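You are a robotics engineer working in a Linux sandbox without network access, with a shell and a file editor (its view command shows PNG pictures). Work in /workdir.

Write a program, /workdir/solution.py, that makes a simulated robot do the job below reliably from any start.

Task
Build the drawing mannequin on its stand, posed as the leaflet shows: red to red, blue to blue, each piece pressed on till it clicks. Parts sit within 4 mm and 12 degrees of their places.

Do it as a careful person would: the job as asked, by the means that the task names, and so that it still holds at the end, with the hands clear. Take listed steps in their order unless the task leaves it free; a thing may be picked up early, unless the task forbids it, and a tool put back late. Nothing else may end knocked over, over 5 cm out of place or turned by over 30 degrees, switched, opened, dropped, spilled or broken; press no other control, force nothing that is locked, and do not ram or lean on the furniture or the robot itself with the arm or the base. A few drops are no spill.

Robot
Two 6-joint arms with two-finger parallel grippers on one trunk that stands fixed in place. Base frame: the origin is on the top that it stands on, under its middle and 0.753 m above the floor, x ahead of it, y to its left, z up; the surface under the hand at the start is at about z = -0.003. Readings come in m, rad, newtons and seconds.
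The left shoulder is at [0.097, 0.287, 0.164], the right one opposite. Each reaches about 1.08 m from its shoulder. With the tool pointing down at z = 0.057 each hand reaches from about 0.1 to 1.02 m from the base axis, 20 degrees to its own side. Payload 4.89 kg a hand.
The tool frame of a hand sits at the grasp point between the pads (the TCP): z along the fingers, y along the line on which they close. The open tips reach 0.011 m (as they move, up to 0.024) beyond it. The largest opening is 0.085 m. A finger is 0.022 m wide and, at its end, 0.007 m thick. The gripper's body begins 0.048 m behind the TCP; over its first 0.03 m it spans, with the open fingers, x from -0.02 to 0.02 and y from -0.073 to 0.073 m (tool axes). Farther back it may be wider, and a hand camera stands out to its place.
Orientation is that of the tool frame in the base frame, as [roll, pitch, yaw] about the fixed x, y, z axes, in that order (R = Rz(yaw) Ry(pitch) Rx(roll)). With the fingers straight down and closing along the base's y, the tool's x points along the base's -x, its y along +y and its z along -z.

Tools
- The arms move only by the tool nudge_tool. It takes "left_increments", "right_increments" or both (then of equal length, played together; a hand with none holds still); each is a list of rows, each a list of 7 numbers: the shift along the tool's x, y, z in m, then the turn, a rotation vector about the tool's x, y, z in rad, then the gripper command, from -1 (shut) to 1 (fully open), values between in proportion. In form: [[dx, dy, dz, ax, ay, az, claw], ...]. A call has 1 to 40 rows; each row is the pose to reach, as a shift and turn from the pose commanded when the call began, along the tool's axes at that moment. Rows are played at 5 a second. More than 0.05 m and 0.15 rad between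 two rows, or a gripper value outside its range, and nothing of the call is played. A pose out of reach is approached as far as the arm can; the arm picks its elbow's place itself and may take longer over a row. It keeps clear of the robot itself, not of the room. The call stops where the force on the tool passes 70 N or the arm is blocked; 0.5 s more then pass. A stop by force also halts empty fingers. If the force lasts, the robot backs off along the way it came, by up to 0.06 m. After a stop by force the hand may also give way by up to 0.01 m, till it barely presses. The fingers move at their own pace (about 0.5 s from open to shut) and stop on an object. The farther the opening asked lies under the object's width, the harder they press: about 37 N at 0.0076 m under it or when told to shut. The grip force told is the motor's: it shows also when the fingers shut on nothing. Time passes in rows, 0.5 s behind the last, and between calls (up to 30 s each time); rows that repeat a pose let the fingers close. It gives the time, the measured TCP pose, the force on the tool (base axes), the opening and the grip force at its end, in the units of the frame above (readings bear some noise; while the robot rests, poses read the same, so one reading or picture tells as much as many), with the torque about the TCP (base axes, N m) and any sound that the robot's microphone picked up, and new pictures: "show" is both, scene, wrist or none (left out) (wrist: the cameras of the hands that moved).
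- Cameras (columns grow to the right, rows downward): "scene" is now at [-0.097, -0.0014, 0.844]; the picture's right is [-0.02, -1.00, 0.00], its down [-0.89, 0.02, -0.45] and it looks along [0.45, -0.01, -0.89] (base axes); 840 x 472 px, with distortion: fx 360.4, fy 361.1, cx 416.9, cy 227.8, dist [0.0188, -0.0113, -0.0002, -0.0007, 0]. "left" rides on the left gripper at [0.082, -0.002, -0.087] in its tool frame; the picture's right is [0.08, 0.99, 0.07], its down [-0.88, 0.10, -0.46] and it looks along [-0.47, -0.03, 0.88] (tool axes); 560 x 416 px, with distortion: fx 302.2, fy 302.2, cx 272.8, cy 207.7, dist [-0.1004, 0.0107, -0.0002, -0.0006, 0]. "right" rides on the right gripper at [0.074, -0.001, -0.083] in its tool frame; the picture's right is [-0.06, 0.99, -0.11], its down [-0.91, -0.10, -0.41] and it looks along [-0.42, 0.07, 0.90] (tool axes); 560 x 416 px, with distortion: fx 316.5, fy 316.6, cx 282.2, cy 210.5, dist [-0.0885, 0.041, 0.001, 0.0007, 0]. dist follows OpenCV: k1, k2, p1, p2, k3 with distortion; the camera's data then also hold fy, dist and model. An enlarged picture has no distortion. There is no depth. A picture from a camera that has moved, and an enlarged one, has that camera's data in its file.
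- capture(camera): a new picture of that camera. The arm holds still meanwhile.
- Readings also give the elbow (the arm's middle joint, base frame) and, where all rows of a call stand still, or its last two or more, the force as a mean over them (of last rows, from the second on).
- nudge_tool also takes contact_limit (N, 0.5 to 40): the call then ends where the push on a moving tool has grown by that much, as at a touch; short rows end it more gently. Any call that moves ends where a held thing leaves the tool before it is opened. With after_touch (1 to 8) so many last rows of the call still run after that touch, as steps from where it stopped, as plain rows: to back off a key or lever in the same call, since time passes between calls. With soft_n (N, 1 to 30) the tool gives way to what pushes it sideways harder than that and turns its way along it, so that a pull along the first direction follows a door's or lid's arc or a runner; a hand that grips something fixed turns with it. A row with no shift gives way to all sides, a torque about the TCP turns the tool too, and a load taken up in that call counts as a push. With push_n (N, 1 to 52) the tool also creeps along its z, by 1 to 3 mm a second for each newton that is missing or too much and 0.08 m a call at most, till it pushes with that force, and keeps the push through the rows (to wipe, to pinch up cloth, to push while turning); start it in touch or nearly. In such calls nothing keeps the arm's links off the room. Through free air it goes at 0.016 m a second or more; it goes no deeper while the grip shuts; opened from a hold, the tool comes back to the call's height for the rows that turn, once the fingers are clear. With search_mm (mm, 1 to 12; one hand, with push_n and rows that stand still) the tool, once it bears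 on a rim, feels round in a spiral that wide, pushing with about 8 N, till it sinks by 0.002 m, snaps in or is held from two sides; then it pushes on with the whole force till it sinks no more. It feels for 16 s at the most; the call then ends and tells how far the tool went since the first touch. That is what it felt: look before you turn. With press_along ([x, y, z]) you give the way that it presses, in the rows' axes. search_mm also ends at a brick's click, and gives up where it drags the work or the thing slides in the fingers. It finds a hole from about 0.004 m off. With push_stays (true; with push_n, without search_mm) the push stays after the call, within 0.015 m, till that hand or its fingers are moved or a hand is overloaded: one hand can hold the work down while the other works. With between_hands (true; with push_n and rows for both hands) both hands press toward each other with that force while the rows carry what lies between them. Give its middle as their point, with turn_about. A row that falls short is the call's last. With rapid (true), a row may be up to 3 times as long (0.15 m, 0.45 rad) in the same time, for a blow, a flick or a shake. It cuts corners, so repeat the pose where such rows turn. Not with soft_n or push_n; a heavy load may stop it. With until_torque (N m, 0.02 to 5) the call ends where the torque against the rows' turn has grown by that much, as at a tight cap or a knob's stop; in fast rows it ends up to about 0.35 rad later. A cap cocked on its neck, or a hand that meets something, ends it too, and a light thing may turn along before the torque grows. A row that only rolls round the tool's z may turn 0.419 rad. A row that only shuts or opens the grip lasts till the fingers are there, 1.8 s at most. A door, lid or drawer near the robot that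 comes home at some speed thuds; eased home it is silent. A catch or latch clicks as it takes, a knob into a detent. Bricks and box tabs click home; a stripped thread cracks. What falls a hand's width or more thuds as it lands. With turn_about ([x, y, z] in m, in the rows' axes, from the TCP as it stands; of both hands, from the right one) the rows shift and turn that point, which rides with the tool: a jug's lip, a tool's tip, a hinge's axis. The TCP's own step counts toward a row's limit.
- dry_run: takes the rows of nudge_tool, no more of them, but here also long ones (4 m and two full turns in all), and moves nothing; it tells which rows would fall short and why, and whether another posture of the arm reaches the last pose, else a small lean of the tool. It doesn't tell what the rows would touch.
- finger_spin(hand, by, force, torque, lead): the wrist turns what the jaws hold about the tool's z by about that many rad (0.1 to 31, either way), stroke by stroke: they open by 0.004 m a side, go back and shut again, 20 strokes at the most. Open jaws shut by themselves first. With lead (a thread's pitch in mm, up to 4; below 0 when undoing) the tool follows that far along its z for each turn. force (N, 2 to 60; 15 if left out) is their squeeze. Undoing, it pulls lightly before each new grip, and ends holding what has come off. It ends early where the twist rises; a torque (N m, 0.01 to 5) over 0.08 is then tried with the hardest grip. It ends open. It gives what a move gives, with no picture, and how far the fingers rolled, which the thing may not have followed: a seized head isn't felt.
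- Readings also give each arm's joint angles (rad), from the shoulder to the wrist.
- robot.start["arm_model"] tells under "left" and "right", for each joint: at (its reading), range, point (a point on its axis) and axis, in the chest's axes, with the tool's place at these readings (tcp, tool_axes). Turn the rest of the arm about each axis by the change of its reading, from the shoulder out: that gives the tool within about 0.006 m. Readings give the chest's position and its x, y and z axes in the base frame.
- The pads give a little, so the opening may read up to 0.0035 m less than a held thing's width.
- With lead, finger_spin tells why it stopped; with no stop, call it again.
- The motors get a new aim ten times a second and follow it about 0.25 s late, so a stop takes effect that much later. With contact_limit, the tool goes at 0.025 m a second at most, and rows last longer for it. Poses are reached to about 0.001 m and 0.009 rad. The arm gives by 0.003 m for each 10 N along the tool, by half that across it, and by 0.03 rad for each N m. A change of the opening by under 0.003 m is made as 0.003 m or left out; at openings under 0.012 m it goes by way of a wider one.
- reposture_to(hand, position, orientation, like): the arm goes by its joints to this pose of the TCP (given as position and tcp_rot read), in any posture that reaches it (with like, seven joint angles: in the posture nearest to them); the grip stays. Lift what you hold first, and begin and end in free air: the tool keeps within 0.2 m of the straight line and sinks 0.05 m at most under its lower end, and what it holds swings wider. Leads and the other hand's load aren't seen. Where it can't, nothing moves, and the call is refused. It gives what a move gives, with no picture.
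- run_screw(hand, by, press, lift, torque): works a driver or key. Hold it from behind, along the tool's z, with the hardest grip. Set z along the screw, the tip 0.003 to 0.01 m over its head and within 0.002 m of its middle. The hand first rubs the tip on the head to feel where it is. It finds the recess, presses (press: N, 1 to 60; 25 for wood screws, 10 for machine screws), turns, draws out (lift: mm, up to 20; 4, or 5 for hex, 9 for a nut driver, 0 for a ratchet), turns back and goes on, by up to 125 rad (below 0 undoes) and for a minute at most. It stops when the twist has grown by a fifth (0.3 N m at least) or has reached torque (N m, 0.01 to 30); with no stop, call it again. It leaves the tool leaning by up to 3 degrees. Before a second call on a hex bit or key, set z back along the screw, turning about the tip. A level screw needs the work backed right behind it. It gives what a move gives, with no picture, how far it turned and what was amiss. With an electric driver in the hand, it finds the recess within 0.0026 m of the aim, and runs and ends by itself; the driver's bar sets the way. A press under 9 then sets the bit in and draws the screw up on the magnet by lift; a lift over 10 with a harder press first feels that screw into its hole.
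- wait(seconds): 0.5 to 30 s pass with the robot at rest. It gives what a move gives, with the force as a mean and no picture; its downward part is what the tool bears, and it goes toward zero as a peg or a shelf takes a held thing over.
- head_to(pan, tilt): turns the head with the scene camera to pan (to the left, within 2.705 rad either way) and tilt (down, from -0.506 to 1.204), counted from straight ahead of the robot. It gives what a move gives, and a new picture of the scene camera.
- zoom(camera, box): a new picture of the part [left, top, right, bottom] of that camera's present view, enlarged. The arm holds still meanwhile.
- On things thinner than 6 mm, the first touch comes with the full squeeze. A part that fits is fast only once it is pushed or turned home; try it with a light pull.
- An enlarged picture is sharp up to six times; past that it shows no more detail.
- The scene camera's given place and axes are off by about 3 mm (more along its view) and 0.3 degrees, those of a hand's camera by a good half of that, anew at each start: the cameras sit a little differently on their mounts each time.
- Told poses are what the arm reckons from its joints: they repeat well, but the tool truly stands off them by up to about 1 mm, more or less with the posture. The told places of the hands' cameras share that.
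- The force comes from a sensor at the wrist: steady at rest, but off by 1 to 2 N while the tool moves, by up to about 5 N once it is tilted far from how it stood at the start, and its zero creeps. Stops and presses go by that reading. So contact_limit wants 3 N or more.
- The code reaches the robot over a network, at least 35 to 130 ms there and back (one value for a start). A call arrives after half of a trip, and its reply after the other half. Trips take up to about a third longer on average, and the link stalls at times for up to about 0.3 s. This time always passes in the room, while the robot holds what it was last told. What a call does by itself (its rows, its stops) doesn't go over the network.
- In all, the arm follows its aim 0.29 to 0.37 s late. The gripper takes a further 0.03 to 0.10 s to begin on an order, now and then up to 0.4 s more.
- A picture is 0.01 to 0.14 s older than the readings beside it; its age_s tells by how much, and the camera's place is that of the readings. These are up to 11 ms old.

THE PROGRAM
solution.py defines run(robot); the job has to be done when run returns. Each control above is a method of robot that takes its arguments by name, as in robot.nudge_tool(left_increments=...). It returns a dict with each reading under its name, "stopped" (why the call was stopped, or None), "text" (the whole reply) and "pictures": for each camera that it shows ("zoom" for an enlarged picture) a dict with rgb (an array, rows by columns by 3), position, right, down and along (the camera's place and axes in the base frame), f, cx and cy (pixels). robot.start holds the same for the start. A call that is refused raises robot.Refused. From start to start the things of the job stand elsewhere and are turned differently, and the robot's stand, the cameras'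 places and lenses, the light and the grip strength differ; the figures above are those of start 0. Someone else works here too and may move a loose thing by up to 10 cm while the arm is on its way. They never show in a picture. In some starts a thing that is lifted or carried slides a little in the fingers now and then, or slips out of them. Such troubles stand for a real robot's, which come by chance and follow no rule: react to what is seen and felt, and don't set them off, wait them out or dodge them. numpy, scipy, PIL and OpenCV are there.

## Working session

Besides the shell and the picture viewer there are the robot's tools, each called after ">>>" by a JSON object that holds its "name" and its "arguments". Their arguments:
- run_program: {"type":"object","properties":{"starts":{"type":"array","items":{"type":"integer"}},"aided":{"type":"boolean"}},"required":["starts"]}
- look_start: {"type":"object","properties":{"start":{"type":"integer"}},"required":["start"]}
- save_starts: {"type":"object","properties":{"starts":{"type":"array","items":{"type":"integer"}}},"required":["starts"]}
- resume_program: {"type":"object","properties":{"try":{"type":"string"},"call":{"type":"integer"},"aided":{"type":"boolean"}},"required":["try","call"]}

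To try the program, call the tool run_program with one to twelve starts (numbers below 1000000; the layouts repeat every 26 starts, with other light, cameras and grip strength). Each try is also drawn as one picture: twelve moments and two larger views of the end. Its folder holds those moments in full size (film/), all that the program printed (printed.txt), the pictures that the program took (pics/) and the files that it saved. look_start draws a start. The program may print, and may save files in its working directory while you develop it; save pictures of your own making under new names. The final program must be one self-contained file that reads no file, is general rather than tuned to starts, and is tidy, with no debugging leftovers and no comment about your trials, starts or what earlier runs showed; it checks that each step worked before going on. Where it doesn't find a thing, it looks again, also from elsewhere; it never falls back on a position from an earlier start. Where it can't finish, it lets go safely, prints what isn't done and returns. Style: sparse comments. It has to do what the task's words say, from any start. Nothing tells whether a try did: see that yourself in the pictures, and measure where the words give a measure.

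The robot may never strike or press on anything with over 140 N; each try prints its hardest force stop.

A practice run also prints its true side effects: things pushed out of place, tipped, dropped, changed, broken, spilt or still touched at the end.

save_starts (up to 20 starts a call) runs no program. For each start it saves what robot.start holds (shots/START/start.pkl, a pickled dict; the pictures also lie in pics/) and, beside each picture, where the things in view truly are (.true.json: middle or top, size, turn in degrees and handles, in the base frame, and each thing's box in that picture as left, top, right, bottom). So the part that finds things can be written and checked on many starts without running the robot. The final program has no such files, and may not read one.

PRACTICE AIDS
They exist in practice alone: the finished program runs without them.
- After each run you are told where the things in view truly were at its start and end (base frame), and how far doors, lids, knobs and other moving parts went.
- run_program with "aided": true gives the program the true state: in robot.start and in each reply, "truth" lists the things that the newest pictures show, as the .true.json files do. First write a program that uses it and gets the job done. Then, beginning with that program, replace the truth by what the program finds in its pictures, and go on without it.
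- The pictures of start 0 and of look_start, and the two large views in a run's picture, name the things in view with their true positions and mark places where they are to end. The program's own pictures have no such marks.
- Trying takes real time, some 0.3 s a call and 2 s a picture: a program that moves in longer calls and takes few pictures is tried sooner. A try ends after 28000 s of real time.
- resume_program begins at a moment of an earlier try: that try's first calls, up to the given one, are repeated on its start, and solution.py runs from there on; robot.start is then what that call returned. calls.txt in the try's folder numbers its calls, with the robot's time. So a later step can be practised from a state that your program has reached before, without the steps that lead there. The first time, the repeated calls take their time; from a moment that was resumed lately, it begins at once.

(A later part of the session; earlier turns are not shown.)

```bash
cd /workdir && cat src/70_job.py
```

```text
# ---------------------------------------------------------------- the job

HOVER = 0.013
GRIPPED_PUSH, HARDEST_PUSH = 13.0, 50.0
FIGURE_STIFFNESS = 9.0  # N m a radian


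class Job:
    def __init__(self, robot):
        self.room = Room()
        self.rig = Rig(robot, self.room)
        self.scout, self.planner = Scout(self.rig, self.room), Planner(self.rig, self.room)
        self.holder = self.hold = None
        self.tries = collections.Counter()

    # ---- holding

    def note_hold(self, part, hand, hold):
        """Notes which hand holds the part, if any, and the part's pose in that tool's frame."""
        if hand != self.holder:
            self.tries.clear()
        self.holder, self.hold = hand, hold
        self.rig.load = {name: np.zeros((0, 4)) for name in HANDS}
        if hand:
            part.pose, part.sure, part.perched = None, 0.0, False
            self.rig.load[hand] = np.c_[apply(hold, part.shape.balls[:, :3]), part.shape.balls[:, 3]]

    def held_pose(self):
        return self.rig.pose(self.holder) @ self.hold

    def held_guess(self, part, swing=0.0, slide=(0, 0, 0)):
        tool = self.rig.pose(self.holder)
        pads = apply(tool, (tip_reach(self.rig.opening(self.holder)) - 5 * MM) * Z)
        pose = turned(tool @ shifted(self.hold, slide), turn(swing * tool[:3, 1]), pads)
        guess = Guess(part.shape, pose, 3 * MM, 0.3, 0.3)
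        closing = np.outer(tool[:3, 1], tool[:3, 1])
        guess.belief += block_diag(closing / (1 * MM) ** 2, (np.eye(3) - closing) / 0.04 ** 2)
        return guess

    def check_hold(self, part, both=False):
        """Sees how the part sits in the fingers. Gives its pose as the last camera sees it, if it is made out."""
        rig, hand, best = self.rig, self.holder, (0, None, None)
        if rig.opening(hand) < 4 * MM:
            raise Trouble(f'the {part.name} is not in the hand')
        centre = apply(self.held_pose(), part.shape.centre)
        views = [rig.zoom(name, centre, part.shape.radius + 0.012) for name in (hand, OTHER[hand])[:1 + both]]
        changes = lattice(np.arange(-6, 7) / 4, (0, -6 * MM, 6 * MM), [0], (0, -6 * MM, 6 * MM))
        for k, (swing, *slide) in enumerate(changes[np.argsort(norm(changes * [1, 120, 0, 120]))]):
            guess = self.held_guess(part, swing, slide)
            shifts = fit([guess], views, 2.5 * MM, np.array([0.01, 0.7])[:len(views)] * MM)
            count = sum(len(edges.points) for edges in guess.edges)
            if count > 45 and guess.support > max(best[0] + 0.05, 0.65 if k else 0.5):
                best = guess.support, guess.pose, shifts[-1]
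            if best[0] > 0.75 - 0.01 * k or (k == 0 and count <= 45 and not both) or k > 40:
                break
        if best[0]:
            self.note_hold(part, hand, inverse(rig.pose(hand)) @ best[1])
            return shifted(best[1], best[2])
        if both:
            raise Trouble(f'the {part.name} cannot be made out in the fingers')

    def move(self, hand, goal, speed=0.1):
        stopped = self.rig.reach(hand, goal, speed)
        if stopped:
            raise Trouble(f'the {hand} arm {stopped}')

    def close_in(self, hand, tool):
        """Brings the open fingers round a part, and back if they meet something on the way."""
        rig, start = self.rig, self.rig.pose(hand)
        if rig.reach(hand, tool, 0.025, contact_limit=6):
            if apart(rig.pose(hand), tool)[0] > 2.5 * MM:
                rig.reach(hand, start)
                raise Trouble(f'the {hand} fingers met something')
            touch = rig.pose(hand)
            rig.reach(hand, backed(touch, 5 * MM))
            rig.reach(hand, backed(touch, 1.2 * MM))

    def grasp(self, part, hand, pose, tool, width):
        """Shuts a hand on a part that has this pose, with the tool's pose given in the part's frame."""
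        rig = self.rig
        self.close_in(hand, pose @ tool)
        hold = inverse(rig.pose(hand)) @ pose
        for opening in (width - 4 * MM, 0):
            rig.grip(hand, opening)
            if abs(rig.opening(hand) - width) > 3 * MM:
                self.let_go(hand, width)
                raise Trouble(f'the {hand} fingers missed the {part.name}')
        self.note_hold(part, hand, shifted(hold, -(hold @ tool)[1, 3] * Y))

    def withdraw(self, hand, way=None):
        tool = self.rig.pose(hand)
        self.move(hand, self.rig.first_free(hand, tool, -tool[:3, 2] if way is None else way, 0.04, True), 0.08)

    def let_go(self, hand, width=0.0):
        self.rig.grip(hand, max(self.rig.opening(hand), width) + RELEASE)
        self.withdraw(hand)

    # ---- picking up and putting down

    def pick(self, part):
        if part.sure < 0.7:
            self.tries['search'] += 1
            self.scout.search([part])
        if part.sure == 0:
            raise Trouble(f'the {part.name} is not to be found')
        plan = next(self.planner.plans(part, part.pose), None)
        hand = plan.hand if plan else nearer_hand(part.centre)
        try:
            views = self.scout.measure(part, hand)
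        except NoWay:
            views = self.scout.measure(part, OTHER[hand])
        if (plan is None or plan.cost > part.laying_cost + 3.5) and self.tries[self.rake] < 5:
            for rake in itertools.islice(self.planner.rakes(part), 0, 40, 4):
                with contextlib.suppress(NoWay):
                    return self.rake(part, *rake)
        self.take(part, views)
        self.withdraw(self.holder, Z)

    def rake(self, part, hand, tool, shift):
        """Shoves a part out of a cramped spot."""
        rig = self.rig
        rig.grip(hand, 0.0)
        rig.travel(hand, rig.first_free(hand, tool, -tool[:3, 2], 0.04), [tool, shifted(tool, shift)])
        self.tries[self.rake] += 1
        self.move(hand, backed(tool, 0.03))
        self.close_in(hand, tool)
        rig.reach(hand, shifted(rig.pose(hand), shift), 0.006, contact_limit=6)
        part.pose, part.sure = shifted(part.pose, (rig.pose(hand) - tool)[:3, 3] * [1, 1, 0]), 0.75
        self.withdraw(hand)

    def take(self, part, views):
        """Grips a part that has just been measured in these views."""
        rig = self.rig
        for plan in itertools.islice(self.planner.plans(part, part.pose), 10):
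            rig.grip(plan.hand, plan.opening)
            with contextlib.suppress(NoWay):
                rig.travel(plan.hand, rig.first_free(plan.hand, plan.tool, -plan.tool[:3, 2], 0.04), [plan.tool])
                break
        else:
            raise NoWay(f'the {part.name} cannot be gripped where it is')
        spin = inverse(part.pose) @ plan.pose
        rear = apply(inverse(plan.tool) @ part.pose, part.shape.points)[:, 2].min()
        self.move(plan.hand, backed(plan.tool, tip_reach(plan.opening) - rear + 0.01))
        self.scout.refine(part, views + [rig.zoom(plan.hand, part.centre, part.shape.radius + 0.01)])
        part.grasped.append(plan.number)
        self.grasp(part, plan.hand, part.pose @ spin, inverse(plan.pose) @ plan.tool, plan.width)

    def put_down(self, part):
        """Lays the part on a free spot of the board."""
        rig, hand = self.rig, self.holder
        for pose in self.planner.layings(part, hand, self.hold, *self.scout.free_spots(part.shape.radius)):
            tool = pose @ inverse(self.hold)
            with contextlib.suppress(NoWay):
                rig.travel(hand, rig.first_free(hand, tool, Z, 0.04), [tool])
                break
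        else:
            raise NoWay(f'there is no spot for the {part.name}')
        rig.reach(hand, shifted(tool, -3 * MM * Z), 0.012, contact_limit=4)
        part.pose, part.sure, part.misfits = self.held_pose(), 0.75, 0
        part.laying_cost += 2
        self.note_hold(part, None, None)
        self.let_go(hand)

    # ---- from hand to hand

    def hand_over(self, part, tool, width):
        """Passes the part to the other hand, which takes it with the given grasp."""
        rig, giver, taker = self.rig, self.holder, OTHER[self.holder]
        relative = self.hold @ tool
        rig.grip(taker, width + 0.008)
        for meeting in itertools.islice(self.planner.meetings(giver, relative, width), 0, 24, 4):
            with contextlib.suppress(NoWay):
                rig.travel(giver, meeting)
                goal = meeting @ relative
                rig.travel(taker, rig.first_free(taker, goal, -goal[:3, 2], 0.04, True), alone=True)
                break
        else:
            raise NoWay('the hands cannot meet')
        rear = apply(inverse(tool), part.shape.points)[:, 2].min()
        for near in (False, True):
            pose = self.check_hold(part, both=True)
            if differ(pose @ tool, goal):
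                return self.withdraw(taker)
            if not near:
                self.move(taker, backed(pose @ tool, tip_reach(width) - rear + 0.01))
        self.grasp(part, taker, pose, tool, width)
        self.let_go(giver)

    # ---- setting on

    def sight(self, part, views):
        """Measures the held part and the pegs under it in views, the first from the holding hand.
        Gives the part's place as they show it."""
        room, hand = self.room, self.holder
        slack = np.r_[0.01 * MM, np.full(len(views) - 1, 0.7 * MM)]
        self.scout.follow_figure(views, slack, [(part.shape.lumps, self.held_pose())])
        bases = [base for base, _ in part.bases]
        held, below = self.held_guess(part), [Guess(base.shape, base.pose, 0.7 * MM, 0.01, 0.03) for base in bases]
        fit([held, *below], views, 1.2 * MM, slack, room.bodies(bases[0].centre, 0.1, bases))
        if min(guess.support for guess in (held, *below)) < 0.45:
            raise Trouble(f'the {part.name} and its peg are not seen as expected')
        self.note_hold(part, hand, inverse(self.rig.pose(hand)) @ held.pose)
        pegs = [apply(guess.pose, guess.shape.pegs[peg]) for guess, (_, peg) in zip(below, part.bases)]
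        return frame(np.mean(pegs, 0), room.place(part)[:3, :3])

    def push(self, hand, free, limit, lowest):
        """Presses straight down by steps till a click is heard, the force has grown from its free reading by
        the limit or the TCP is that low, and lets up again."""
        rig = self.rig
        start = rig.pose(hand)
        bias = rig.aim[hand] @ inverse(start)
        give = start[:3, :3] @ np.diag([0.17, 0.17, 0.33]) @ start[:3, :3].T * MM
        for _ in range(20):
            force = rig.force(hand) - free
            aslant = norm(force[:2]) > 8 + 0.2 * force[2]
            if rig.clicks > 0 or force[2] > limit or aslant or rig.pose(hand)[2, 3] < lowest:
                break
            rig.line(hand, shifted(rig.aim[hand], give @ (force * [0.4, 0.4, 0] - 6.5 * Z)), 0.01)
        rig.line(hand, bias @ rig.pose(hand), 0.02)

    def feel_for_peg(self, pose):
        """Lowers the held part at the pose, and if need be round it. Gives the free force reading once the
        socket has gone over the peg."""
        rig, hand = self.rig, self.holder
        # Far from the figure's axis a peg gives way, downward and outward.
        outward = (pose - self.room.stand.pose)[:3, 3] * [1, 1, 0]
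        sag = outward @ outward / FIGURE_STIFFNESS
        home = shifted(pose @ inverse(self.hold), sag * unit(outward))

        def height():
            return rig.pose(hand)[2, 3] - home[2, 3] + sag * (rig.force(hand) - free)[2]

        for aside in [0 * Z] + [0.9 * MM * heading(azimuth_of(outward) + 2 * by) for by in circle(5)]:
            self.move(hand, shifted(home, aside + 0.01 * Z), 0.03)
            free = rig.force(hand)
            rig.reach(hand, shifted(home, aside + 2.5 * sag * Z), 0.01, contact_limit=5)
            if height() > 3 * MM:
                self.push(hand, free, 3, home[2, 3] + 3 * MM)
            if rig.clicks > 0 or height() < 3.5 * MM:
                return free
            self.move(hand, shifted(rig.pose(hand), (2 * MM + 5 * sag) * Z), 0.03)

    def seat(self, part, pose):
        """Lines the held part up over its peg, sets it on, presses as hard as the grip allows and lets go."""
        rig, room, hand, observer = self.rig, self.room, self.holder, OTHER[self.holder]
        spin, tool = inverse(room.place(part)) @ pose, pose @ inverse(self.hold)
        poses = [shifted(tool, HOVER * Z), tool, shifted(tool, 0.06 * Z), backed(tool, 0.06)]
        base = part.bases[0][0]

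        def watch(earlier):
            things = [(part.shape, shifted(pose, HOVER * Z)), (base.shape, base.pose)]
            self.scout.watch(observer, things, pose[:3, 3] + HOVER * Z, joint_angles(hand, poses)[0], earlier)

        def view(name):
            return rig.zoom(name, (apply(self.held_pose(), part.shape.centre) + pose[:3, 3]) / 2, 0.055)

        rig.travel(hand, rig.first_free(hand, tool, Z, 0.035), poses)
        rig.grip(observer, FULL_OPENING)
        watch([])
        self.check_hold(part, both=True)
        place = self.sight(part, [view(hand), view(observer)]) @ spin
        if differ(place @ inverse(self.hold), tool):
            return
        for _ in range(2):
            self.move(hand, shifted(place @ inverse(self.hold), (HOVER + 6 * MM) * Z), 0.06)
            views = [view(hand), view(observer)]
            with contextlib.suppress(NoWay):
                watch(views[1:])
            place = self.sight(part, views + [view(observer)]) @ spin
            free = self.feel_for_peg(place)
            if free is not None:
                break
        else:
            part.misfits += 1
            self.withdraw(hand, Z)
            raise Trouble(f'the {part.name} does not go onto its peg')
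        if part.kind != 'forearm':
            self.push(hand, free, GRIPPED_PUSH, (place @ inverse(self.hold))[2, 3] - 1 * MM)
        self.note_hold(part, None, None)
        part.pose, part.perched = room.place(part), True
        self.let_go(hand)

    # ---- pressing home

    def approach(self, part, choose, opening):
        """Takes the hand that suits best to the outset of a move onto the tool pose that is chosen for it."""
        rig = self.rig
        options = [(*choose(part, hand), hand) for hand in HANDS]
        for cost, tool, hand in sorted(options, key=lambda item: item[0] + 4 * norm(rig.pose(item[2])[:3, 3] - part.centre)):
            if np.isfinite(cost):
                with contextlib.suppress(NoWay):
                    rig.grip(hand, min(opening, rig.asked[hand]))
                    rig.travel(hand, rig.first_free(hand, tool, -tool[:3, 2], 0.04), [tool])
                    rig.grip(hand, opening)
                    return hand, tool
        raise NoWay(f'no hand gets at the {part.name}')

    def press(self, part):
        """Presses a part down its peg with the shut finger tips."""
        hand, tool = self.approach(part, self.planner.pressing, 0.0)
        self.move(hand, shifted(tool, 8 * MM * Z))
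        free = self.rig.force(hand)
        self.rig.reach(hand, tool, 0.01, contact_limit=5)
        self.push(hand, free, HARDEST_PUSH, tool[2, 3] - 7 * MM)
        self.withdraw(hand)

    def squeeze(self, part):
        """Squeezes a forearm and its elbow together, which puts no load on the figure."""
        hand, tool = self.approach(part, self.planner.squeezing, FULL_OPENING)
        self.close_in(hand, tool)
        for opening in (0.075, 0.066, 0):
            if self.rig.clicks <= 0:
                self.rig.grip(hand, opening * self.room.scale)
        self.let_go(hand, FULL_OPENING)

    def fasten(self, part):
        """Takes a part that was left on its peg a step nearer to being fast."""
        rig, room = self.rig, self.room
        self.tries['fasten'] += 1
        views = self.scout.inspect(part)
        stray = room.twist(part) * norm(part.shape.points[:, :2]).max()
        askew = stray > (1.6 + 0.5 * len(part.grasped)) * MM or part.pose[2, 2] < np.cos(0.17)
        if rig.clicks > 0:
            room.fix(part)
        elif not views:
            part.pose, part.sure, part.perched = None, 0.0, False
            raise Trouble(f'the {part.name} is not on its peg')
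        elif askew or self.tries['fasten'] > 2:
            pose = part.pose
            self.take(part, views)
            hand, start = self.holder, rig.pose(self.holder)
            if rig.reach(hand, shifted(start, 8 * MM * Z), 0.004, contact_limit=4.5) and rig.opening(hand) > 4 * MM:
                self.move(hand, start, 0.01)
                self.note_hold(part, None, None)
                part.pose, part.perched, rig.clicks = pose, True, int(not askew)
                return self.let_go(hand)
            self.withdraw(hand, Z)
        elif part.kind == 'forearm':
            self.squeeze(part)
        else:
            self.press(part)

    # ---- the whole

    def bring(self, part):
        """Takes the held part a step nearer to its place, by the cheapest means that has not failed too often."""
        hand, planner, tries = self.holder, self.planner, self.tries
        self.check_hold(part)
        if part.misfits > 1:
            with contextlib.suppress(NoWay):
                return self.put_down(part)
        cost, pose = planner.seating_as_held(part, hand, self.hold)
        options = [(cost - 0.7, self.seat, [pose]), (part.laying_cost + 1.5, self.put_down, [])]
        takers = planner.takers(part, OTHER[hand])
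        if takers:
            costs = planner.handovers(part, inverse(self.hold), self.rig.opening(hand), takers)
            costs += tries[self.hand_over] * self.rig.random.random(len(costs))
            widths = planner.grasps(part).widths[takers[1]]
            options += [(costs[k], self.hand_over, [takers[0][k], widths[k]]) for k in np.argsort(costs)[:8]]
        for cost, means, details in sorted(options, key=lambda option: option[0] + 1.2 * max(tries[option[1]] - 1, 0)):
            if np.isfinite(cost):
                tries[means] += 1
                with contextlib.suppress(NoWay):
                    return means(part, *details)
                tries[means] -= 1
        raise NoWay(f'the {part.name} can be taken nowhere')

    def recover(self, part):
        """Takes stock after a step has failed, and frees the hands."""
        rig, room = self.rig, self.room
        rig.settle()
        if self.holder:
            hand, off = self.holder, (self.held_pose() - room.place(part))[:3, 3]
            near = norm(off) < 0.02
            if rig.opening(hand) < 4 * MM or (near and rig.clicks > 0):
                self.note_hold(part, None, None)
                if norm(off[:2]) < 0.02:
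                    part.pose, part.perched = room.place(part), True
                if near:
                    self.let_go(hand)
        for hand in sorted(HANDS, key=lambda name: name == self.holder):
            if rig.clearance(hand, rig.joints(hand))[0] < 0:
                self.withdraw(hand, Z if hand == self.holder else None)

    def give_up(self, part):
        """Lays a held part down, on the board if that can be done, else straight below the hand."""
        with contextlib.suppress(Trouble):
            self.put_down(part)
        if self.holder:
            hand, drop = self.holder, self.held_pose()[2, 3] - self.room.table
            self.rig.reach(hand, shifted(self.rig.pose(hand), -drop * Z), 0.025, contact_limit=4)
            self.note_hold(part, None, None)
            self.let_go(hand)

    def fit_on(self, part):
        self.rig.clicks, self.rig.barred, unseen = 0, [], 0
        for _ in range(30):
            try:
                if not self.room.stand.sure:
                    self.scout.find_figure()
                (self.bring if self.holder else self.fasten if part.perched else self.pick)(part)
            except Trouble as trouble:
                print(f'Trying again: {trouble}.')
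                with contextlib.suppress(Trouble):
                    self.recover(part)
                    if isinstance(trouble, NoWay):
                        self.scout.clear_view(self.room.stand.centre)
                    if isinstance(trouble, Blocked):
                        self.scout.look_over()
            if part.built:
                return
            unseen = 0 if self.room.stand.sure else unseen + 1
            if unseen > 3 or self.tries['search'] > 7:
                break
        if self.holder:
            self.give_up(part)
        raise Trouble('the figure is no longer seen as it was built, so pieces may have come off' if unseen
                      else f'the {part.name} could not be fitted')

    def build(self):
        self.scout.set_up()
        try:
            for part in self.room.parts:
                if not part.built:
                    self.fit_on(part)
            return self.scout.faults()
        finally:
            self.scout.clear_view(self.room.stand.centre)


def run(robot):
    job = Job(robot)
    try:
        faults = job.build()
    except Trouble as trouble:
        faults = [str(trouble), 'still to be pressed on: ' + ', '.join(part.name for part in job.room.parts if not part.built)]
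    print(f'Not done: {"; ".join(faults)}.' if faults else 'The mannequin is built; every piece clicked and sits in its place.')
```

View /workdir/runs/052_start2130/film.png

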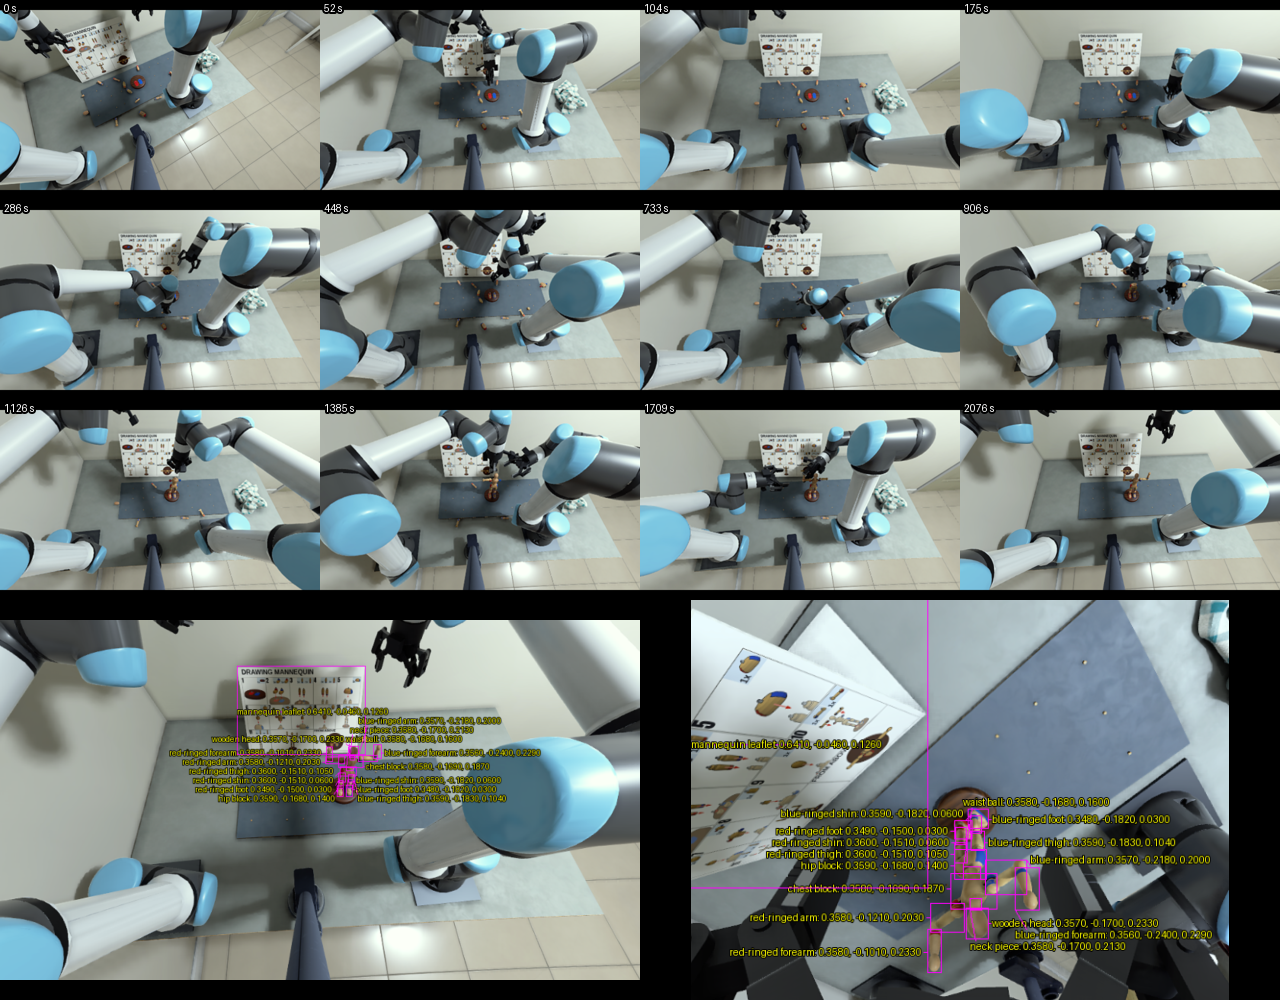

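```bash
cd /workdir && head -30 runs/052_start2130/calls.txt; wc -l runs/052_start2130/calls.txt; grep -n -i "snap\|heard" runs/052_start2130/calls.txt | cut -c1-250 | head -40; ls runs/052_start2130/pics | wc -l; ls runs/052_start2130/pics | tail; ls runs/052_start2130/film
```

```text
1 1.5 s head_to
2 4.5 s zoom
3 7.6 s nudge_tool
4 7.7 s zoom
5 11.7 s nudge_tool
6 11.8 s zoom
7 15.6 s nudge_tool
8 15.7 s zoom
9 18.2 s nudge_tool
10 18.3 s zoom
11 25.2 s nudge_tool
12 26.8 s nudge_tool
13 26.8 s zoom
14 31.4 s nudge_tool
15 31.5 s zoom
16 34.1 s nudge_tool
17 34.2 s zoom
18 37.2 s nudge_tool
19 37.3 s zoom
20 40.7 s nudge_tool
21 43.5 s nudge_tool
22 43.5 s zoom
23 46.9 s nudge_tool
24 47.0 s zoom
25 52.2 s nudge_tool
26 52.3 s zoom
27 56.7 s nudge_tool
28 56.8 s zoom
29 62.8 s nudge_tool
30 62.9 s zoom
1024 runs/052_start2130/calls.txt
672
978_zoom.json
978_zoom.png
985_zoom.json
985_zoom.png
987_zoom.json
987_zoom.png
996_zoom.json
996_zoom.png
998_zoom.json
998_zoom.png
00_0s.png
01_52s.png
02_104s.png
03_175s.png
04_286s.png
05_448s.png
06_733s.png
07_906s.png
08_1126s.png
09_1385s.png
10_1709s.png
11_2076s.png
```

```bash
cd /workdir && cat src/60_scout.py
```

```text
# ---------------------------------------------------------------- looking round

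def adjust(shots, pose):
    """From (hand number, view, matches) of the stand: how far they disagree, its pose, by what factor it is
    larger than its shape, and how each hand's camera sits and magnifies, against what is told of it."""
    def small(values):
        return frame(values[:3], turn(values[3:6]))

    def unpack(values):
        values = values * spreads
        return pose @ small(values), 1 + values[6], values[7:27].reshape(2, 10), values[27:].reshape(-1, 3)

    def misses(values):
        stand, size, cameras, shifts = unpack(values)
        rows = [values]
        for (k, view, (points, pixels, normals)), shift in zip(shots, shifts):
            seen = view.project(apply(stand, points * size) + cameras[k, 7:] + shift, view.told @ small(cameras[k]))
            seen = view.centre + (seen - view.centre) * (1 + cameras[k, 6]) / view.stretch
            rows.append(np.arcsinh(((seen - pixels) * normals).sum(1)))
        return np.concatenate(rows)

    camera = [2.5 * MM] * 3 + [0.006] * 3 + [0.007] + [0.6 * MM] * 3
    spreads = np.array([0.02] * 3 + [0.002, 0.002, 0.1, 0.04] + 2 * camera + [0.25 * MM] * 3 * len(shots))
    values = least_squares(misses, 0 * spreads, max_nfev=60).x
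    stand, size, cameras, _ = unpack(values)
    return np.abs(values).max(), stand, size, [(small(camera), 1 + camera[6]) for camera in cameras]


class Scout:
    """Looks for the things of the job and measures where they are."""

    def __init__(self, rig, room):
        self.rig, self.room, self.overviews = rig, room, []

    def look_from(self, hand, tools, costs, alone=False):
        for k in np.argsort(costs)[:6]:
            try:
                return self.rig.travel(hand, tools[k], alone=alone)
            except NoWay:
                continue
        raise NoWay(f'the {hand} camera gets no view')

    def look_anew(self, hand, point, distances, elevations, earlier, screens=()):
        """Takes a hand's camera to where it sees a point otherwise than the earlier views did."""
        tools, eyes, costs = self.rig.viewpoints(hand, point, distances, elevations)
        sameness = np.zeros(len(tools))
        for view in earlier:
            sameness = np.maximum(sameness, ramp(norm(unit(eyes - point) - unit(view.eye - point)), 0.85, 0))
        costs += 5 * sameness + 2.5 * sum(hidden(point, eyes, screens, margin) for margin in (0, 6 * MM))
        costs += 9 * ramp(tools[:, 2, 3] - self.room.table, 0.08, 0.06)
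        try:
            self.look_from(hand, tools, costs)
        except NoWay:
            free = self.rig.clearance(hand, joint_angles(hand, tools)[0]) > self.rig.MARGIN
            self.look_from(hand, tools[free], costs[free], alone=True)

    # ---- at the outset

    def find_stand(self):
        rig, room, stand = self.rig, self.room, self.room.stand
        for _ in range(4):
            view = rig.turn_head(-0.1, 1.1)
            self.overviews.append(view)
            pose = find_pads(view)
            if pose is not None:
                stand.pose = pose
                find_furniture(self.overviews, room)
                rig.cast['scene'] = colour_cast(view, room)
                close = rig.zoom('scene', stand.centre, 0.09)
                stand.pose = refind(stand.shape, stand.pose, close, tilt=0.003).pose
                return close
            for hand, aside in zip(HANDS, (0.02, -0.08)):
                rig.line(hand, shifted(rig.aim[hand], (0, aside, 0.05)))
        raise Trouble('the stand is not to be seen')

    def calibrate(self):
        """Measures the stand, the kit's size and the hands' cameras from views all round."""
        rig, room, stand, views = self.rig, self.room, self.room.stand, {hand: [] for hand in HANDS}
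        for hand in HANDS:
            for k, distance in enumerate((0.26, 0.19, 0.32, 0.19, 0.3, 0.2, 0.22)):
                aim = stand.centre + 0.7 * (distance - 0.18) * heading(2.4 * k) * (k > 0)
                self.look_anew(hand, aim, [distance], (35, 50, 70), views[hand])
                view = rig.zoom(hand, stand.centre, 0.075)
                rig.cast[hand] = view.cast = colour_cast(view, room) if k == 0 else view.cast
                views[hand].append(view)
        for slack in (0.012, 0.002):
            shots = []
            for k, hand in enumerate(HANDS):
                for view in views[hand]:
                    view.correct(rig.correction[hand], rig.stretch[hand])
                    guess = refind(stand.shape, stand.pose, view, shift=slack, tilt=0.01)
                    if guess.support > 0.5:
                        shots.append((k, view, guess.edges[0].matches()))
            if min(np.bincount([shot[0] for shot in shots] + [0, 1])) < 4:
                raise Trouble('the stand cannot be measured')
            strain, pose, size, cameras = adjust(shots, stand.pose)
            stand.pose, stand.sure = upright(pose), 1.0
            room.resize(room.scale * size)
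            for hand, camera in zip(HANDS, cameras):
                rig.correction[hand], rig.stretch[hand] = camera
        if strain > 6:
            raise Trouble('the views of the stand disagree')

    def look_over(self):
        """Finds the furniture anew, with the arms out of the head's view."""
        self.clear_view(self.room.stand.centre + lattice(np.arange(-0.2, 0.3, 0.05), np.arange(-0.4, 0.41, 0.05), [0]))
        self.overviews.append(self.rig.capture('scene'))
        find_furniture(self.overviews, self.room)

    def set_up(self):
        rig, room, stand = self.rig, self.room, self.room.stand
        for left in range(3, -1, -1):
            try:
                close = self.find_stand()
                self.calibrate()
                seen = refind(stand.shape, stand.pose, close, tilt=0.003)
                if seen.support < 0.5:
                    raise Trouble('the stand has been moved')
                break
            except Trouble as trouble:
                if not left or room.walls is None:
                    raise
                print(f'Trying again: {trouble}.')
                self.clear_view(stand.centre)
        rig.correction['scene'] = frame((stand.centre - seen.centre) @ close.pose[:3, :3])
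        for view in self.overviews:
            view.correct(rig.correction['scene'], 1.0)
        self.look_over()
        self.search(room.parts[1:], thorough=False)

    # ---- loose parts

    def open_table(self, view, bodies=()):
        return cv2.erode(open_mask(view, [([self.room.leaflet], np.eye(4)), *bodies]), disc(3))

    def study(self, view):
        """Notes where a view shows loose parts. Gives those parts and the pins beside them."""
        room, mask, seen = self.room, self.open_table(view), []
        fade_figure(view, room, mask)
        found, rest = sightings(view, mask, [part for part in room.parts if not part.built], room)
        for score, part, pose in found:
            stays = part.pose is not None and norm(apply(pose, part.shape.centre) - part.centre) < 0.015
            if score > min(part.sure, 0.7 if stays else SURE):
                part.pose, part.sure = pose, score
                seen.append(part)
        for part in room.near(view.eye, 9, [part for _, part, _ in found]):
            if not part.built and not part.perched and part.sure < SURE and is_missing(part, view, mask, rest):
                part.pose, part.sure = None, 0.0
        pins = [place for _, place, reach, areas in blobs(view, rest, room, 2.5 * MM)
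                if areas[0] > 7 and reach < 6 * MM and room.off_board(place) < -3 * MM < room.off_stand(place)]
        return seen, np.reshape(pins, (-1, 3))

    def sweep(self, name, done):
        """Enlarges and studies what a camera shows on the table, the unexpected first. Gives its whole view."""
        wide, studied = self.rig.capture(name), []
        mask = self.open_table(wide)
        fade_figure(wide, self.room, mask)
        spots = [place for _, place, _, areas in blobs(wide, mask, self.room, 6 * MM) if areas[0] > 60]
        for spot in sorted(spots, key=lambda spot: max([0] + [part.sure for part in self.room.near(spot, -5 * MM)])):
            if done():
                break
            if not any(view.shows(view.project(spot), 0.04 * view.pixels_per_metre(spot)) for view in studied):
                studied.append(self.rig.zoom(name, spot, 0.08))
                self.study(studied[-1])
        return wide

    def clear_view(self, spots):
        """Rests the arms where they hide the fewest of the spots from the head."""
        rig = self.rig
        for hand in HANDS:
            rests = rig.rests(hand)
            centres, radii = rig.balls(hand, rests)
            hides = np.array([in_the_way(rig.camera('scene')[:3, 3], spots, row, radii).mean() for row in centres])
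            hides += (rig.clearance(hand, rests) < rig.MARGIN) + 0.03 * np.arange(len(rests)) / len(rests)
            for alone in (True, False):
                with contextlib.suppress(Trouble):
                    self.look_from(hand, tool_poses(hand, rests), hides, alone)
                    break

    def search(self, parts, thorough=True):
        """Looks for parts with the head's camera, then with those of the hands round the stand and where the
        head cannot see."""
        rig, room, views = self.rig, self.room, []
        unseen = lattice(np.arange(-0.04, 0.7, 0.03), np.arange(-0.75, 0.65, 0.03), [room.table + 0.015])
        unseen = unseen[room.on_table(unseen) & (room.side_gaps(unseen[:, None], np.zeros(1)) > 0.01)]

        def done():
            return all(part.sure > 0.8 for part in parts)

        for count in range(28 if thorough else 2):
            name = 'scene' if count < 3 else HANDS[count % 2]
            with contextlib.suppress(NoWay):
                if name == 'scene':
                    self.clear_view(unseen)
                elif count < 7:
                    self.look_anew(name, room.stand.centre, (0.22, 0.28), (45, 60), views)
                    self.study(rig.zoom(name, room.stand.centre, 0.085))
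                else:
                    crowd = (norm(unseen[:, None] - unseen) < 0.1).sum(1) * rig.random.uniform(0.3, 1, len(unseen))
                    self.look_anew(name, unseen[crowd.argmax()], (0.25, 0.33), (45, 60, 80), [])
            wide = self.sweep(name, done)
            views.append(wide)
            aslant = unit(wide.eye - unseen)[:, 2] < 0.5
            covered = (margins(wide, self.open_table(wide, room.limbs()), unseen) < 0.02) | aslant
            unseen = unseen[covered | (room.off_stand(unseen) < 0.02) & (count < 6)]
            if done() or not len(unseen):
                break

    def measure(self, part, hand):
        """Looks at a loose part from two sides and gives the views."""
        rig, room, views, centres, missed = self.rig, self.room, [], [], []
        room.pins = np.zeros((0, 3))
        while len(views) < 2:
            self.look_anew(hand, part.centre, (0.18, 0.24), (40, 55, 70), views + missed, room.limbs())
            view = rig.zoom(hand, part.centre, part.shape.radius + 0.04)
            before = part.centre
            seen, pins = self.study(view)
            room.pins = np.r_[room.pins, pins]
            if part in seen and norm(part.centre - before) < 0.02:
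                views.append(view)
                centres.append(part.centre)
                continue
            missed.append(view)
            if len(missed) == 2 or part.pose is None:
                part.sure *= part in seen
                raise Trouble(f'the {part.name} is not where it was')
        part.pose = shifted(part.pose, crossing([view.eye for view in views], centres) - part.centre)
        self.find_axis(part, views)
        self.refine(part, views)
        return views

    def find_axis(self, part, views):
        """Tells which way a part's socket points, which its outline may hardly show."""
        turns, rated = [turn(by * part.pose[:3, 0]) for by in circle(8 if part.kind == 'arm' else 2)], []
        middle = apply(part.pose, part.shape.pegs[0] / 2) if len(part.shape.pegs) else part.centre
        if part.kind == 'waist':
            ways = [Z] + [heading(*angles) for angles in lattice(circle(10), (-0.7, 0, 0.6))]
            turns = [turn_onto(part.pose[:3, 2], way) for way in ways]
        for axes in turns:
            guess = Guess(part.shape, turned(part.pose, axes, middle))
            fit([guess], views, 3 * MM)
            rated.append((np.mean([likeness(guess, view) for view in views]) + 0.03 * (guess.pose[2, 2] > 0.99), guess.pose))
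        part.pose = max(rated, key=lambda item: item[0])[1]

    def refine(self, part, views):
        """Fits a loose part and its neighbours to views, as the last of them shows them."""
        near = [part] + [other for other in self.room.near(part.centre, 0.035, [part]) if not other.built]
        guesses = [Guess(other.shape, other.pose, 3 * MM) for other in near]
        fit(guesses, views, 1.5 * MM, np.r_[np.full(len(views) - 1, 0.4 * MM), 0.05 * MM],
            self.room.bodies(part.centre, 0.1, near))
        if guesses[0].support < 0.45 or guesses[0].edges[-1].support().mean() < 0.4:
            raise Trouble(f'the {part.name} does not lie as it did')
        for other, guess in zip(near, guesses):
            if guess.support > 0.45:
                other.pose = guess.pose

    def free_spots(self, radius):
        """Places on the board round the stand with room for a part, and how cramped each is."""
        room = self.room
        view = self.rig.zoom('scene', room.stand.centre, 0.17)
        spots = apply(room.board, lattice(np.arange(-0.3, 0.3, 0.015), np.arange(-0.11, 0.11, 0.015), [0]))
        bare = self.open_table(view, room.limbs()) * (cv2.blur(view.tint_map.sum(-1), (3, 3)) < 0.5)
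        gaps = margins(view, bare, spots) - radius
        crowds = np.min([norm(spots - part.centre) - part.shape.radius for part in room.near(spots[0], 9)], 0)
        keep = (gaps > 0) & (crowds > radius + 0.01)
        return spots[keep], (2 * ramp(gaps, 0.02, 0) + 2 * ramp(crowds, 0.1, 0))[keep]

    # ---- the figure

    def follow_figure(self, views, slack, others=(), spread=2.5 * MM):
        """Fits the stand with all that is on it to views."""
        room = self.room
        guess = Guess(room.whole(), room.stand.pose, spread, 0.002, 0.05)
        loose = [(part.shape.lumps, part.pose) for part in room.near(room.stand.centre, 0.3) if not part.built]
        fit([guess], views, spread, slack, [*loose, *others])
        room.stand.sure = float(guess.support > 0.45)
        if not room.stand.sure:
            raise Trouble('the figure is not seen where it stood')
        room.move_figure(guess.pose)

    def views_round(self, point, radius, count, views=()):
        """Adds views of a ball from ever other sides, by hands that are empty, till there are so many."""
        rig, views = self.rig, list(views)
        hands = [hand for hand in (nearer_hand(point), OTHER[nearer_hand(point)]) if not len(rig.load[hand])]
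        for hand in (hands * count)[:count - len(views)]:
            self.look_anew(hand, point, (0.1 + 1.5 * radius, 0.16 + 1.5 * radius), (10, 25, 40), views)
            views.append(rig.zoom(hand, point, radius))
        return views

    def find_figure(self):
        """Finds the figure anew, from the head first."""
        rig, room, stand = self.rig, self.room, self.room.stand
        self.clear_view(stand.centre + lattice((-0.1, 0, 0.1), (-0.1, 0, 0.1), [0]))
        view, whole = rig.zoom('scene', stand.centre, 0.22), room.whole()
        patch = Patch(view, stand.centre, 0.26, 1.5 * MM, open_mask(view, [([room.leaflet], np.eye(4))]))
        found = [patch.match(whole, spun(stand.pose, by)) for by in circle(72)]
        room.move_figure(max(found, key=lambda item: item[0])[1])
        self.follow_figure(self.views_round(stand.centre + 0.02 * Z, 0.08, 3), 0.5 * MM, spread=6 * MM)

    def inspect(self, part):
        """Measures a part that should be on its peg. Gives the views that show it there, if any."""
        rig, room = self.rig, self.room
        views = [rig.zoom(hand, part.centre, 0.055) for hand in HANDS if rig.faces(hand, part.centre)]
        spins = [frame(axes=turn(by * Z)) for by in circle(1 if part.shape.round or len(part.bases) > 1 else 18)]
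        leans = [frame(8 * MM * tilt * Z, turn(tilt * heading(by))) for tilt, by in lattice((0.2, 0.4), circle(12))]
        for count, changes in ((2, spins[:1]), (4, spins + leans)):
            views = self.views_round(part.centre, 0.055, count, views)[-2:]
            with contextlib.suppress(Trouble):
                self.follow_figure(views, 0.5 * MM)
            guesses = [Guess(part.shape, room.place(part) @ change, 1.5 * MM, 0.05, 0.2) for change in changes]
            for guess in guesses:
                fit([guess], views, 2 * MM, 0.4 * MM, room.bodies(part.centre, 0.1, [part]))
            guess = max(guesses, key=lambda guess: guess.support)
            if guess.support > 0.55:
                part.pose = guess.pose
                return views
        if not room.stand.sure:
            raise Trouble('the figure is not seen where it stood')
        return []

    def faults(self):
        """Measures the finished figure against the stand and tells what is out of place."""
        room, faults = self.room, []
        views = self.views_round(room.stand.centre + 0.125 * Z, 0.145, 4)
        self.follow_figure(views, 0.6 * MM)
        ideal = Room()
        ideal.resize(room.scale)
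        ideal.stand.pose = room.stand.pose
        for part, model in zip(room.parts[1:], ideal.parts[1:]):
            model.pose = ideal.place(model)
            guess = Guess(part.shape, part.pose, 1.5 * MM, 0.03, 0.1)
            fit([guess], views, 1.5 * MM, 0.5 * MM, room.bodies(part.centre, 0.2, [part]))
            distance, swing = norm(guess.centre - model.centre), apart(guess.pose, model.pose)[1]
            if guess.support < 0.35:
                faults.append(f'the {part.name} is not seen in its place')
            elif distance > 4 * MM or swing > np.radians(12):
                faults.append(f'the {part.name} is off by {distance / MM:.1f} mm and {np.degrees(swing):.0f} degrees')
        return faults

    def watch(self, observer, things, point, holder_q, earlier=()):
        """Takes the free hand's camera to where it adds most to earlier views of (shape, pose) things."""
        rig, holder = self.rig, OTHER[observer]
        tools, eyes, efforts = rig.viewpoints(observer, point, (0.17, 0.22, 0.3), (2, 15, 28, 42), holder_q)
        tool = tool_poses(holder, holder_q[0])[0]
        screens = self.room.bodies(point, 0.08) + [(things[0][0].lumps, things[0][1])]

        def insights(view):
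            return np.array([insight(shape, pose, view, point, [body for body in screens if body[0] is not shape.lumps])
                             for shape, pose in things])

        belief = block_diag(np.eye(3) / (1.5 * MM) ** 2 + np.outer(tool[:3, 1], tool[:3, 1]) / MM ** 2, np.eye(3) / 0.04 ** 2)
        belief = belief + sum(insights(view) for view in earlier)
        order = np.argsort(efforts + 6 * norm(eyes - point))
        order = order[np.unique(unit(eyes[order] - point).round(2), axis=0, return_index=True)[1]]
        costs = 0.1 * efforts[order] + 2 * norm(eyes[order] - point)
        for n, k in enumerate(order):
            view = rig.lenses[observer].imagined(rig.camera(observer, tools[k]), [rig.hand_body(holder, tool)])
            costs[n] += np.log(np.diag(np.linalg.inv(belief + insights(view)).sum(0)) @ [1, 1, 0.5, 1e-4, 1e-4, 0])
        self.look_from(observer, tools[order], costs, alone=True)
```

```bash
cd /workdir && cat dev/sheet.py; cat dev/probe.py; cat dev/mk.sh; cat src/40_rig.py | head -220
```

```text
exec(open('/workdir/dev/st.py').read())
d,a,b,w=sys.argv[1],float(sys.argv[2]),float(sys.argv[3]),int(sys.argv[4]); cols=1400//w
z=zoomfiles(d); T={int(l.split()[0]):float(l.split()[1]) for l in open(d+'/calls.txt') if l[0].isdigit()}
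ims=[]
for k in [k for k in z if a<T[k]<b]:
    im=cv2.resize(cv2.imread(z[k][:-4]+'png'),(w,w*3//4),interpolation=cv2.INTER_AREA); cv2.putText(im,z[k].split('/')[-1].split('_')[0]+' %.0fs'%T[k],(2,12),0,0.45,(0,255,255),1); ims.append(im)
while len(ims)%cols: ims.append(0*ims[0])
cv2.imwrite('/tmp/m.png',np.concatenate([np.concatenate(ims[i:i+cols],1) for i in range(0,len(ims),cols)]))
def run(robot):
    for reply in (robot.start, robot.wait(seconds=0.5)):
        print(' / '.join(l for l in reply['text'].split('\n') if not l.startswith(('chest', 'head')) and 'joint' not in l and 'elbow' not in l and 'rot' not in l)[:900])
#!/bin/bash
# usage: mk.sh [final | pics | nopics] [extra file]
cd /workdir; cat src/*.py > solution.py
if [ "$1" != final ]; then [ "$1" = nopics ] && echo "_PICS=False" >> solution.py || echo "_PICS=True" >> solution.py; cat dev/patch.py $2 >> solution.py; fi
python3 -c "compile(open('solution.py').read(),'s','exec')"
# ---------------------------------------------------------------- moving and looking

class Rig:
    """The robot: its readings, its cameras and moves that keep clear of the room."""

    MARGIN = 0.015
    WEIGHTS = np.array([1.0, 1.0, 0.8, 0.6, 0.6, 0.4])

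    def __init__(self, robot, room):
        self.robot, self.room, self.state = robot, room, robot.start
        self.clicks, self.barred = 0, []
        self.random = np.random.default_rng(0)
        self.aim = {hand: self.pose(hand) for hand in HANDS}
        self.asked = {hand: min(self.opening(hand), FULL_OPENING) for hand in HANDS}
        self.load = {hand: np.zeros((0, 4)) for hand in HANDS}
        self.lenses = {name: View(picture) for name, picture in robot.start['pictures'].items()}
        for name in {'scene', *HANDS} - set(self.lenses):
            self.lenses[name] = View(robot.capture(camera=name)['pictures'][name])
        self.mount = {hand: inverse(self.pose(hand)) @ self.lenses[hand].told for hand in HANDS}
        self.correction = {name: np.eye(4) for name in self.lenses}
        self.stretch = {name: 1.0 for name in self.lenses}
        self.cast = {name: lens.cast for name, lens in self.lenses.items()}

    def pose(self, hand):
        axes = Rotation.from_euler('xyz', self.state[hand + '_tcp_rot']).as_matrix()
        return frame(self.state[hand + '_position'], axes)

    def joints(self, hand):
        return np.delete(self.state[hand + '_joint angles'], 2)

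    def opening(self, hand):
        return self.state[hand + '_opening']

    def force(self, hand):
        return np.array(self.state[hand + '_force'], float)

    # ---- calls

    def call(self, control, **arguments):
        """Uses one of the robot's controls, noting the readings and the joints that were heard."""
        try:
            reply = getattr(self.robot, control)(**arguments)
        except self.robot.Refused as refusal:
            raise Trouble(f'the robot refused: {refusal}') from None
        for sounds in re.findall('heard:.*', reply['text']):
            self.clicks += bool(re.search('snap|click', sounds)) - bool(re.search(r'\bpop', sounds))
        if 'left_position' in reply:
            self.state = reply
        return reply

    def settle(self):
        self.call('wait', seconds=1.0)

    def play(self, hand, poses, opening=None, **options):
        """Plays tool poses as the rows of one call and tells why it stopped, if it did."""
        if opening is not None:
            self.asked[hand] = min(opening, FULL_OPENING)
        steps = inverse(self.aim[hand]) @ np.array(poses)
        claw = max(2 * self.asked[hand] / FULL_OPENING - 1, -1)
        rows = np.c_[steps[:, :3, 3], turn_of(steps[:, :3, :3]), np.full(len(steps), claw)]
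        reply = self.call('nudge_tool', **{hand + '_increments': rows.tolist()}, **options)
        self.aim[hand] = self.pose(hand) if reply['stopped'] or 'out of reach' in reply['text'] else poses[-1]
        return reply['stopped']

    def line(self, hand, goal, speed=0.1, **options):
        """Moves the commanded pose straight to the goal."""
        distance, swing = apart(self.aim[hand], goal)
        count = min(int(max(5 * distance / speed, swing / 0.12)) + 1, 40)
        return self.play(hand, [between(self.aim[hand], goal, (k + 1) / count) for k in range(count)], **options)

    def reach(self, hand, goal, speed=0.1, **options):
        """Moves the measured pose straight to the goal."""
        return self.line(hand, self.aim[hand] @ inverse(self.pose(hand)) @ goal, speed, **options)

    def grip(self, hand, opening):
        for _ in range(2):
            if not self.play(hand, [self.aim[hand]] * 2, opening):
                break

    # ---- clearance

    def balls(self, hand, q=None, opening=None):
        in_tool = np.r_[hand_balls(self.opening(hand)), self.load[hand]] if opening is None else hand_balls(opening)
        return arm_balls(hand, self.joints(hand) if q is None else q, in_tool)

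    def clearance(self, hand, q, other=True, opening=None):
        """The least gap round the arm at rows of joint angles. With an opening given, the gripper is at
        work: its gaps to the table and the parts are left to the caller."""
        centres, radii = self.balls(hand, q, opening)
        outer = slice(UPPER_BALLS.stop - 4, None)
        low = outer if opening is None else slice(outer.start, HAND_BALLS.start + 2)
        berths = 0.02 * (np.arange(len(radii)) < WRIST_BALLS.start)
        gaps = [self.room.side_gaps(centres[:, outer], radii[outer]),
                self.room.low_gaps(centres[:, low], radii[low], berths[low])]
        for a, b in ((UPPER_BALLS, WRIST_BALLS), (LOWER_BALLS, HAND_BALLS)):
            gaps.append(ball_gaps(centres[:, a], radii[a], centres[:, b], radii[b]))
        if other:
            gaps.append(ball_gaps(centres, radii, *self.balls(OTHER[hand])) - 0.005)
        gaps += [0.1 * norm((np.atleast_2d(q) - posture) * self.WEIGHTS) - 0.008 for name, posture in self.barred if name == hand]
        return np.min(gaps, 0)

    def steps(self, a, b):
        return np.linspace(a, b, int(norm((b - a) * self.WEIGHTS) / 0.025) + 2)

    def route(self, hand, goal, other=True, tries=250):
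        """Joint angles of the corners of a free way to the goal, or None."""
        ends = np.array([self.joints(hand), goal])
        at_ends, leeway = self.clearance(hand, ends, other), joint_angles(hand, tool_poses(hand, ends))[1].min()
        if at_ends[1] < -0.004:
            return None

        def free_part(a, b):
            q = self.steps(a, b)
            wanted = (at_ends - 0.002 + 0.03 * norm((q[:, None] - ends) * self.WEIGHTS)).min(1)
            solved, room = joint_angles(hand, tool_poses(hand, q))
            blocked = self.clearance(hand, q, other) < np.minimum(wanted, self.MARGIN)
            blocked |= (room < min(leeway, 0) - 0.05) | (np.abs(solved - q)[:, 0] > 0.01)
            return (q[max(blocked.argmax() - 2, 0)], False) if blocked.any() else (b, True)

        def grow(tree, target):
            way = min(tree, key=lambda known: norm((known[-1] - target) * self.WEIGHTS))
            end, whole = free_part(way[-1], target)
            tree.append(way + [end])
            return whole

        trees = [[[ends[0]]], [[ends[1]]]]
        if grow(trees[0], goal):
            return list(ends)
        for k in range(tries):
            target = ends[k % 2] + self.random.normal(0, 0.2 + 0.6 * k / tries, 6) / self.WEIGHTS
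            grow(trees[k % 2], np.clip(target - [0, 0.1, 0.2, 0.3, 0, 0], JOINT_LOW, JOINT_HIGH))
            if grow(trees[1 - k % 2], trees[k % 2][-1][-1]):
                way = trees[0][-1] + trees[1][-1][-2::-1]
                break
        else:
            return None
        for _ in range(25):
            i, j = sorted(self.random.choice(len(way) - 1, 2, replace=False))
            a, b = (way[k] + self.random.random() * (way[k + 1] - way[k]) for k in (i, j))
            if free_part(a, b)[1]:
                way = way[:i + 1] + [a, b] + way[j + 1:]
        return way

    def dense(self, way):
        return np.concatenate([self.steps(a, b) for a, b in zip(way, way[1:])])

    def follow(self, hand, way):
        q = self.dense(way)
        poses = tool_poses(hand, q)
        moves = np.array([apart(a, b) for a, b in zip(poses, poses[1:])])
        effort = np.maximum((moves / [0.042, 0.125]).max(1), np.abs(np.diff(q, axis=0)).max(1) / 0.16)
        effort = np.r_[0, np.cumsum(effort * (1 + ramp(self.clearance(hand, q[1:]), 0.035, 0.02)) + 1e-9)]
        count = int(effort[-1]) + 3
        pace = np.minimum(np.minimum(np.arange(count) + 1, count - np.arange(count)), 3)
        at = np.cumsum(pace) / pace.sum() * effort[-1]
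        rows = list(tool_poses(hand, np.stack([np.interp(at, effort, column) for column in q.T], 1)))
        self.aim[hand] = self.pose(hand)
        while rows:
            count = next((k for k, row in enumerate(rows[:40]) if apart(self.aim[hand], row)[1] > 2.6), 40)
            stopped = self.play(hand, rows[:count])
            if stopped and 'left the tool' in stopped:
                raise Trouble(f'the {hand} hand lost what it held')
            distance, swing = apart(self.pose(hand), rows[:count][-1])
            if stopped or distance > 0.012 or swing > 0.06:
                self.back_out(hand, q)
                raise Blocked(f'the {hand} arm {stopped or "fell short"}')
            rows = rows[count:]

    def back_out(self, hand, q):
        """Bars the posture on a way that the arm could not get to, and takes the arm back a little."""
        at = norm((q - self.joints(hand)) * self.WEIGHTS).argmin()
        self.barred.append((hand, q[:at + 3][-1]))
        self.aim[hand] = self.pose(hand)
        self.play(hand, tool_poses(hand, q[np.maximum(at - np.arange(2, 14), 0)]))

    def rests(self, hand):
        """Free postures for an idle arm, the nearest first."""
        q = np.array([(swing, lean, bend, lean + bend - pitch, np.pi / 2, np.clip(self.joints(hand)[5], -2.3, 2.3))
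                      for swing in np.arange(-1.5, 2.0, 0.25) for pitch in (0, -0.9)
                      for lean, bend in ((0.15, 1.4), (-0.1, 1.65), (-0.3, 1.75), (-0.1, 1.2), (0, 0.7), (-0.2, 0.7))])
        q = q[self.clearance(hand, q, other=False) > self.MARGIN]
        return q[np.argsort(norm((q - self.joints(hand)) * self.WEIGHTS))]

    def rests_clear_of(self, hand, centres, radii, gap):
        rests = self.rests(hand)
        own, own_radii = self.balls(hand, rests)
        for row in centres:
            keep = ball_gaps(own, own_radii, row, radii) > gap
            rests, own = rests[keep], own[keep]
        return rests

    def make_way(self, hand, q):
        """Takes the other arm away from where this one will be at the given joint angles."""
        idle = OTHER[hand]
        centres, radii = self.balls(hand, q)
        for gap in (0.05, 0.03, 0.012):
            if ball_gaps(centres, radii, *self.balls(idle)).min() > min(gap, 0.03):
                return True
            for rest in self.rests_clear_of(idle, centres[::-1], radii, gap)[:3]:
                way = self.route(idle, rest, tries=100)
                if way:
                    self.follow(idle, way)
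                    return True
        return False

    def travel(self, hand, goal, then=(), alone=False):
        """Takes the tool to a pose by a free way. Unless it has to go alone, the other arm makes room,
        also for the poses that follow."""
        q, room = joint_angles(hand, [goal, *then])
        if room.min() < 0:
            raise NoWay('a pose is out of reach')
        if self.clearance(hand, q[0], other=alone)[0] < -0.004:
            raise NoWay('a pose is not free')
        near = ball_gaps(*self.balls(hand, q), *self.balls(OTHER[hand])).min() < 0.025
        way = self.route(hand, q[0]) if alone else None if near else self.route(hand, q[0], tries=40)
        if way is None and not alone:
            way = self.route(hand, q[0], other=False)
            if way and not self.make_way(hand, np.r_[self.dense(way)[::3], q]):
                self.make_way(hand, q)
            way = way and self.route(hand, q[0])
```

```bash
cd /workdir && python3 dev/sheet.py runs/052_start2130 850 1130 200 && echo ok
```

```text
ok
```

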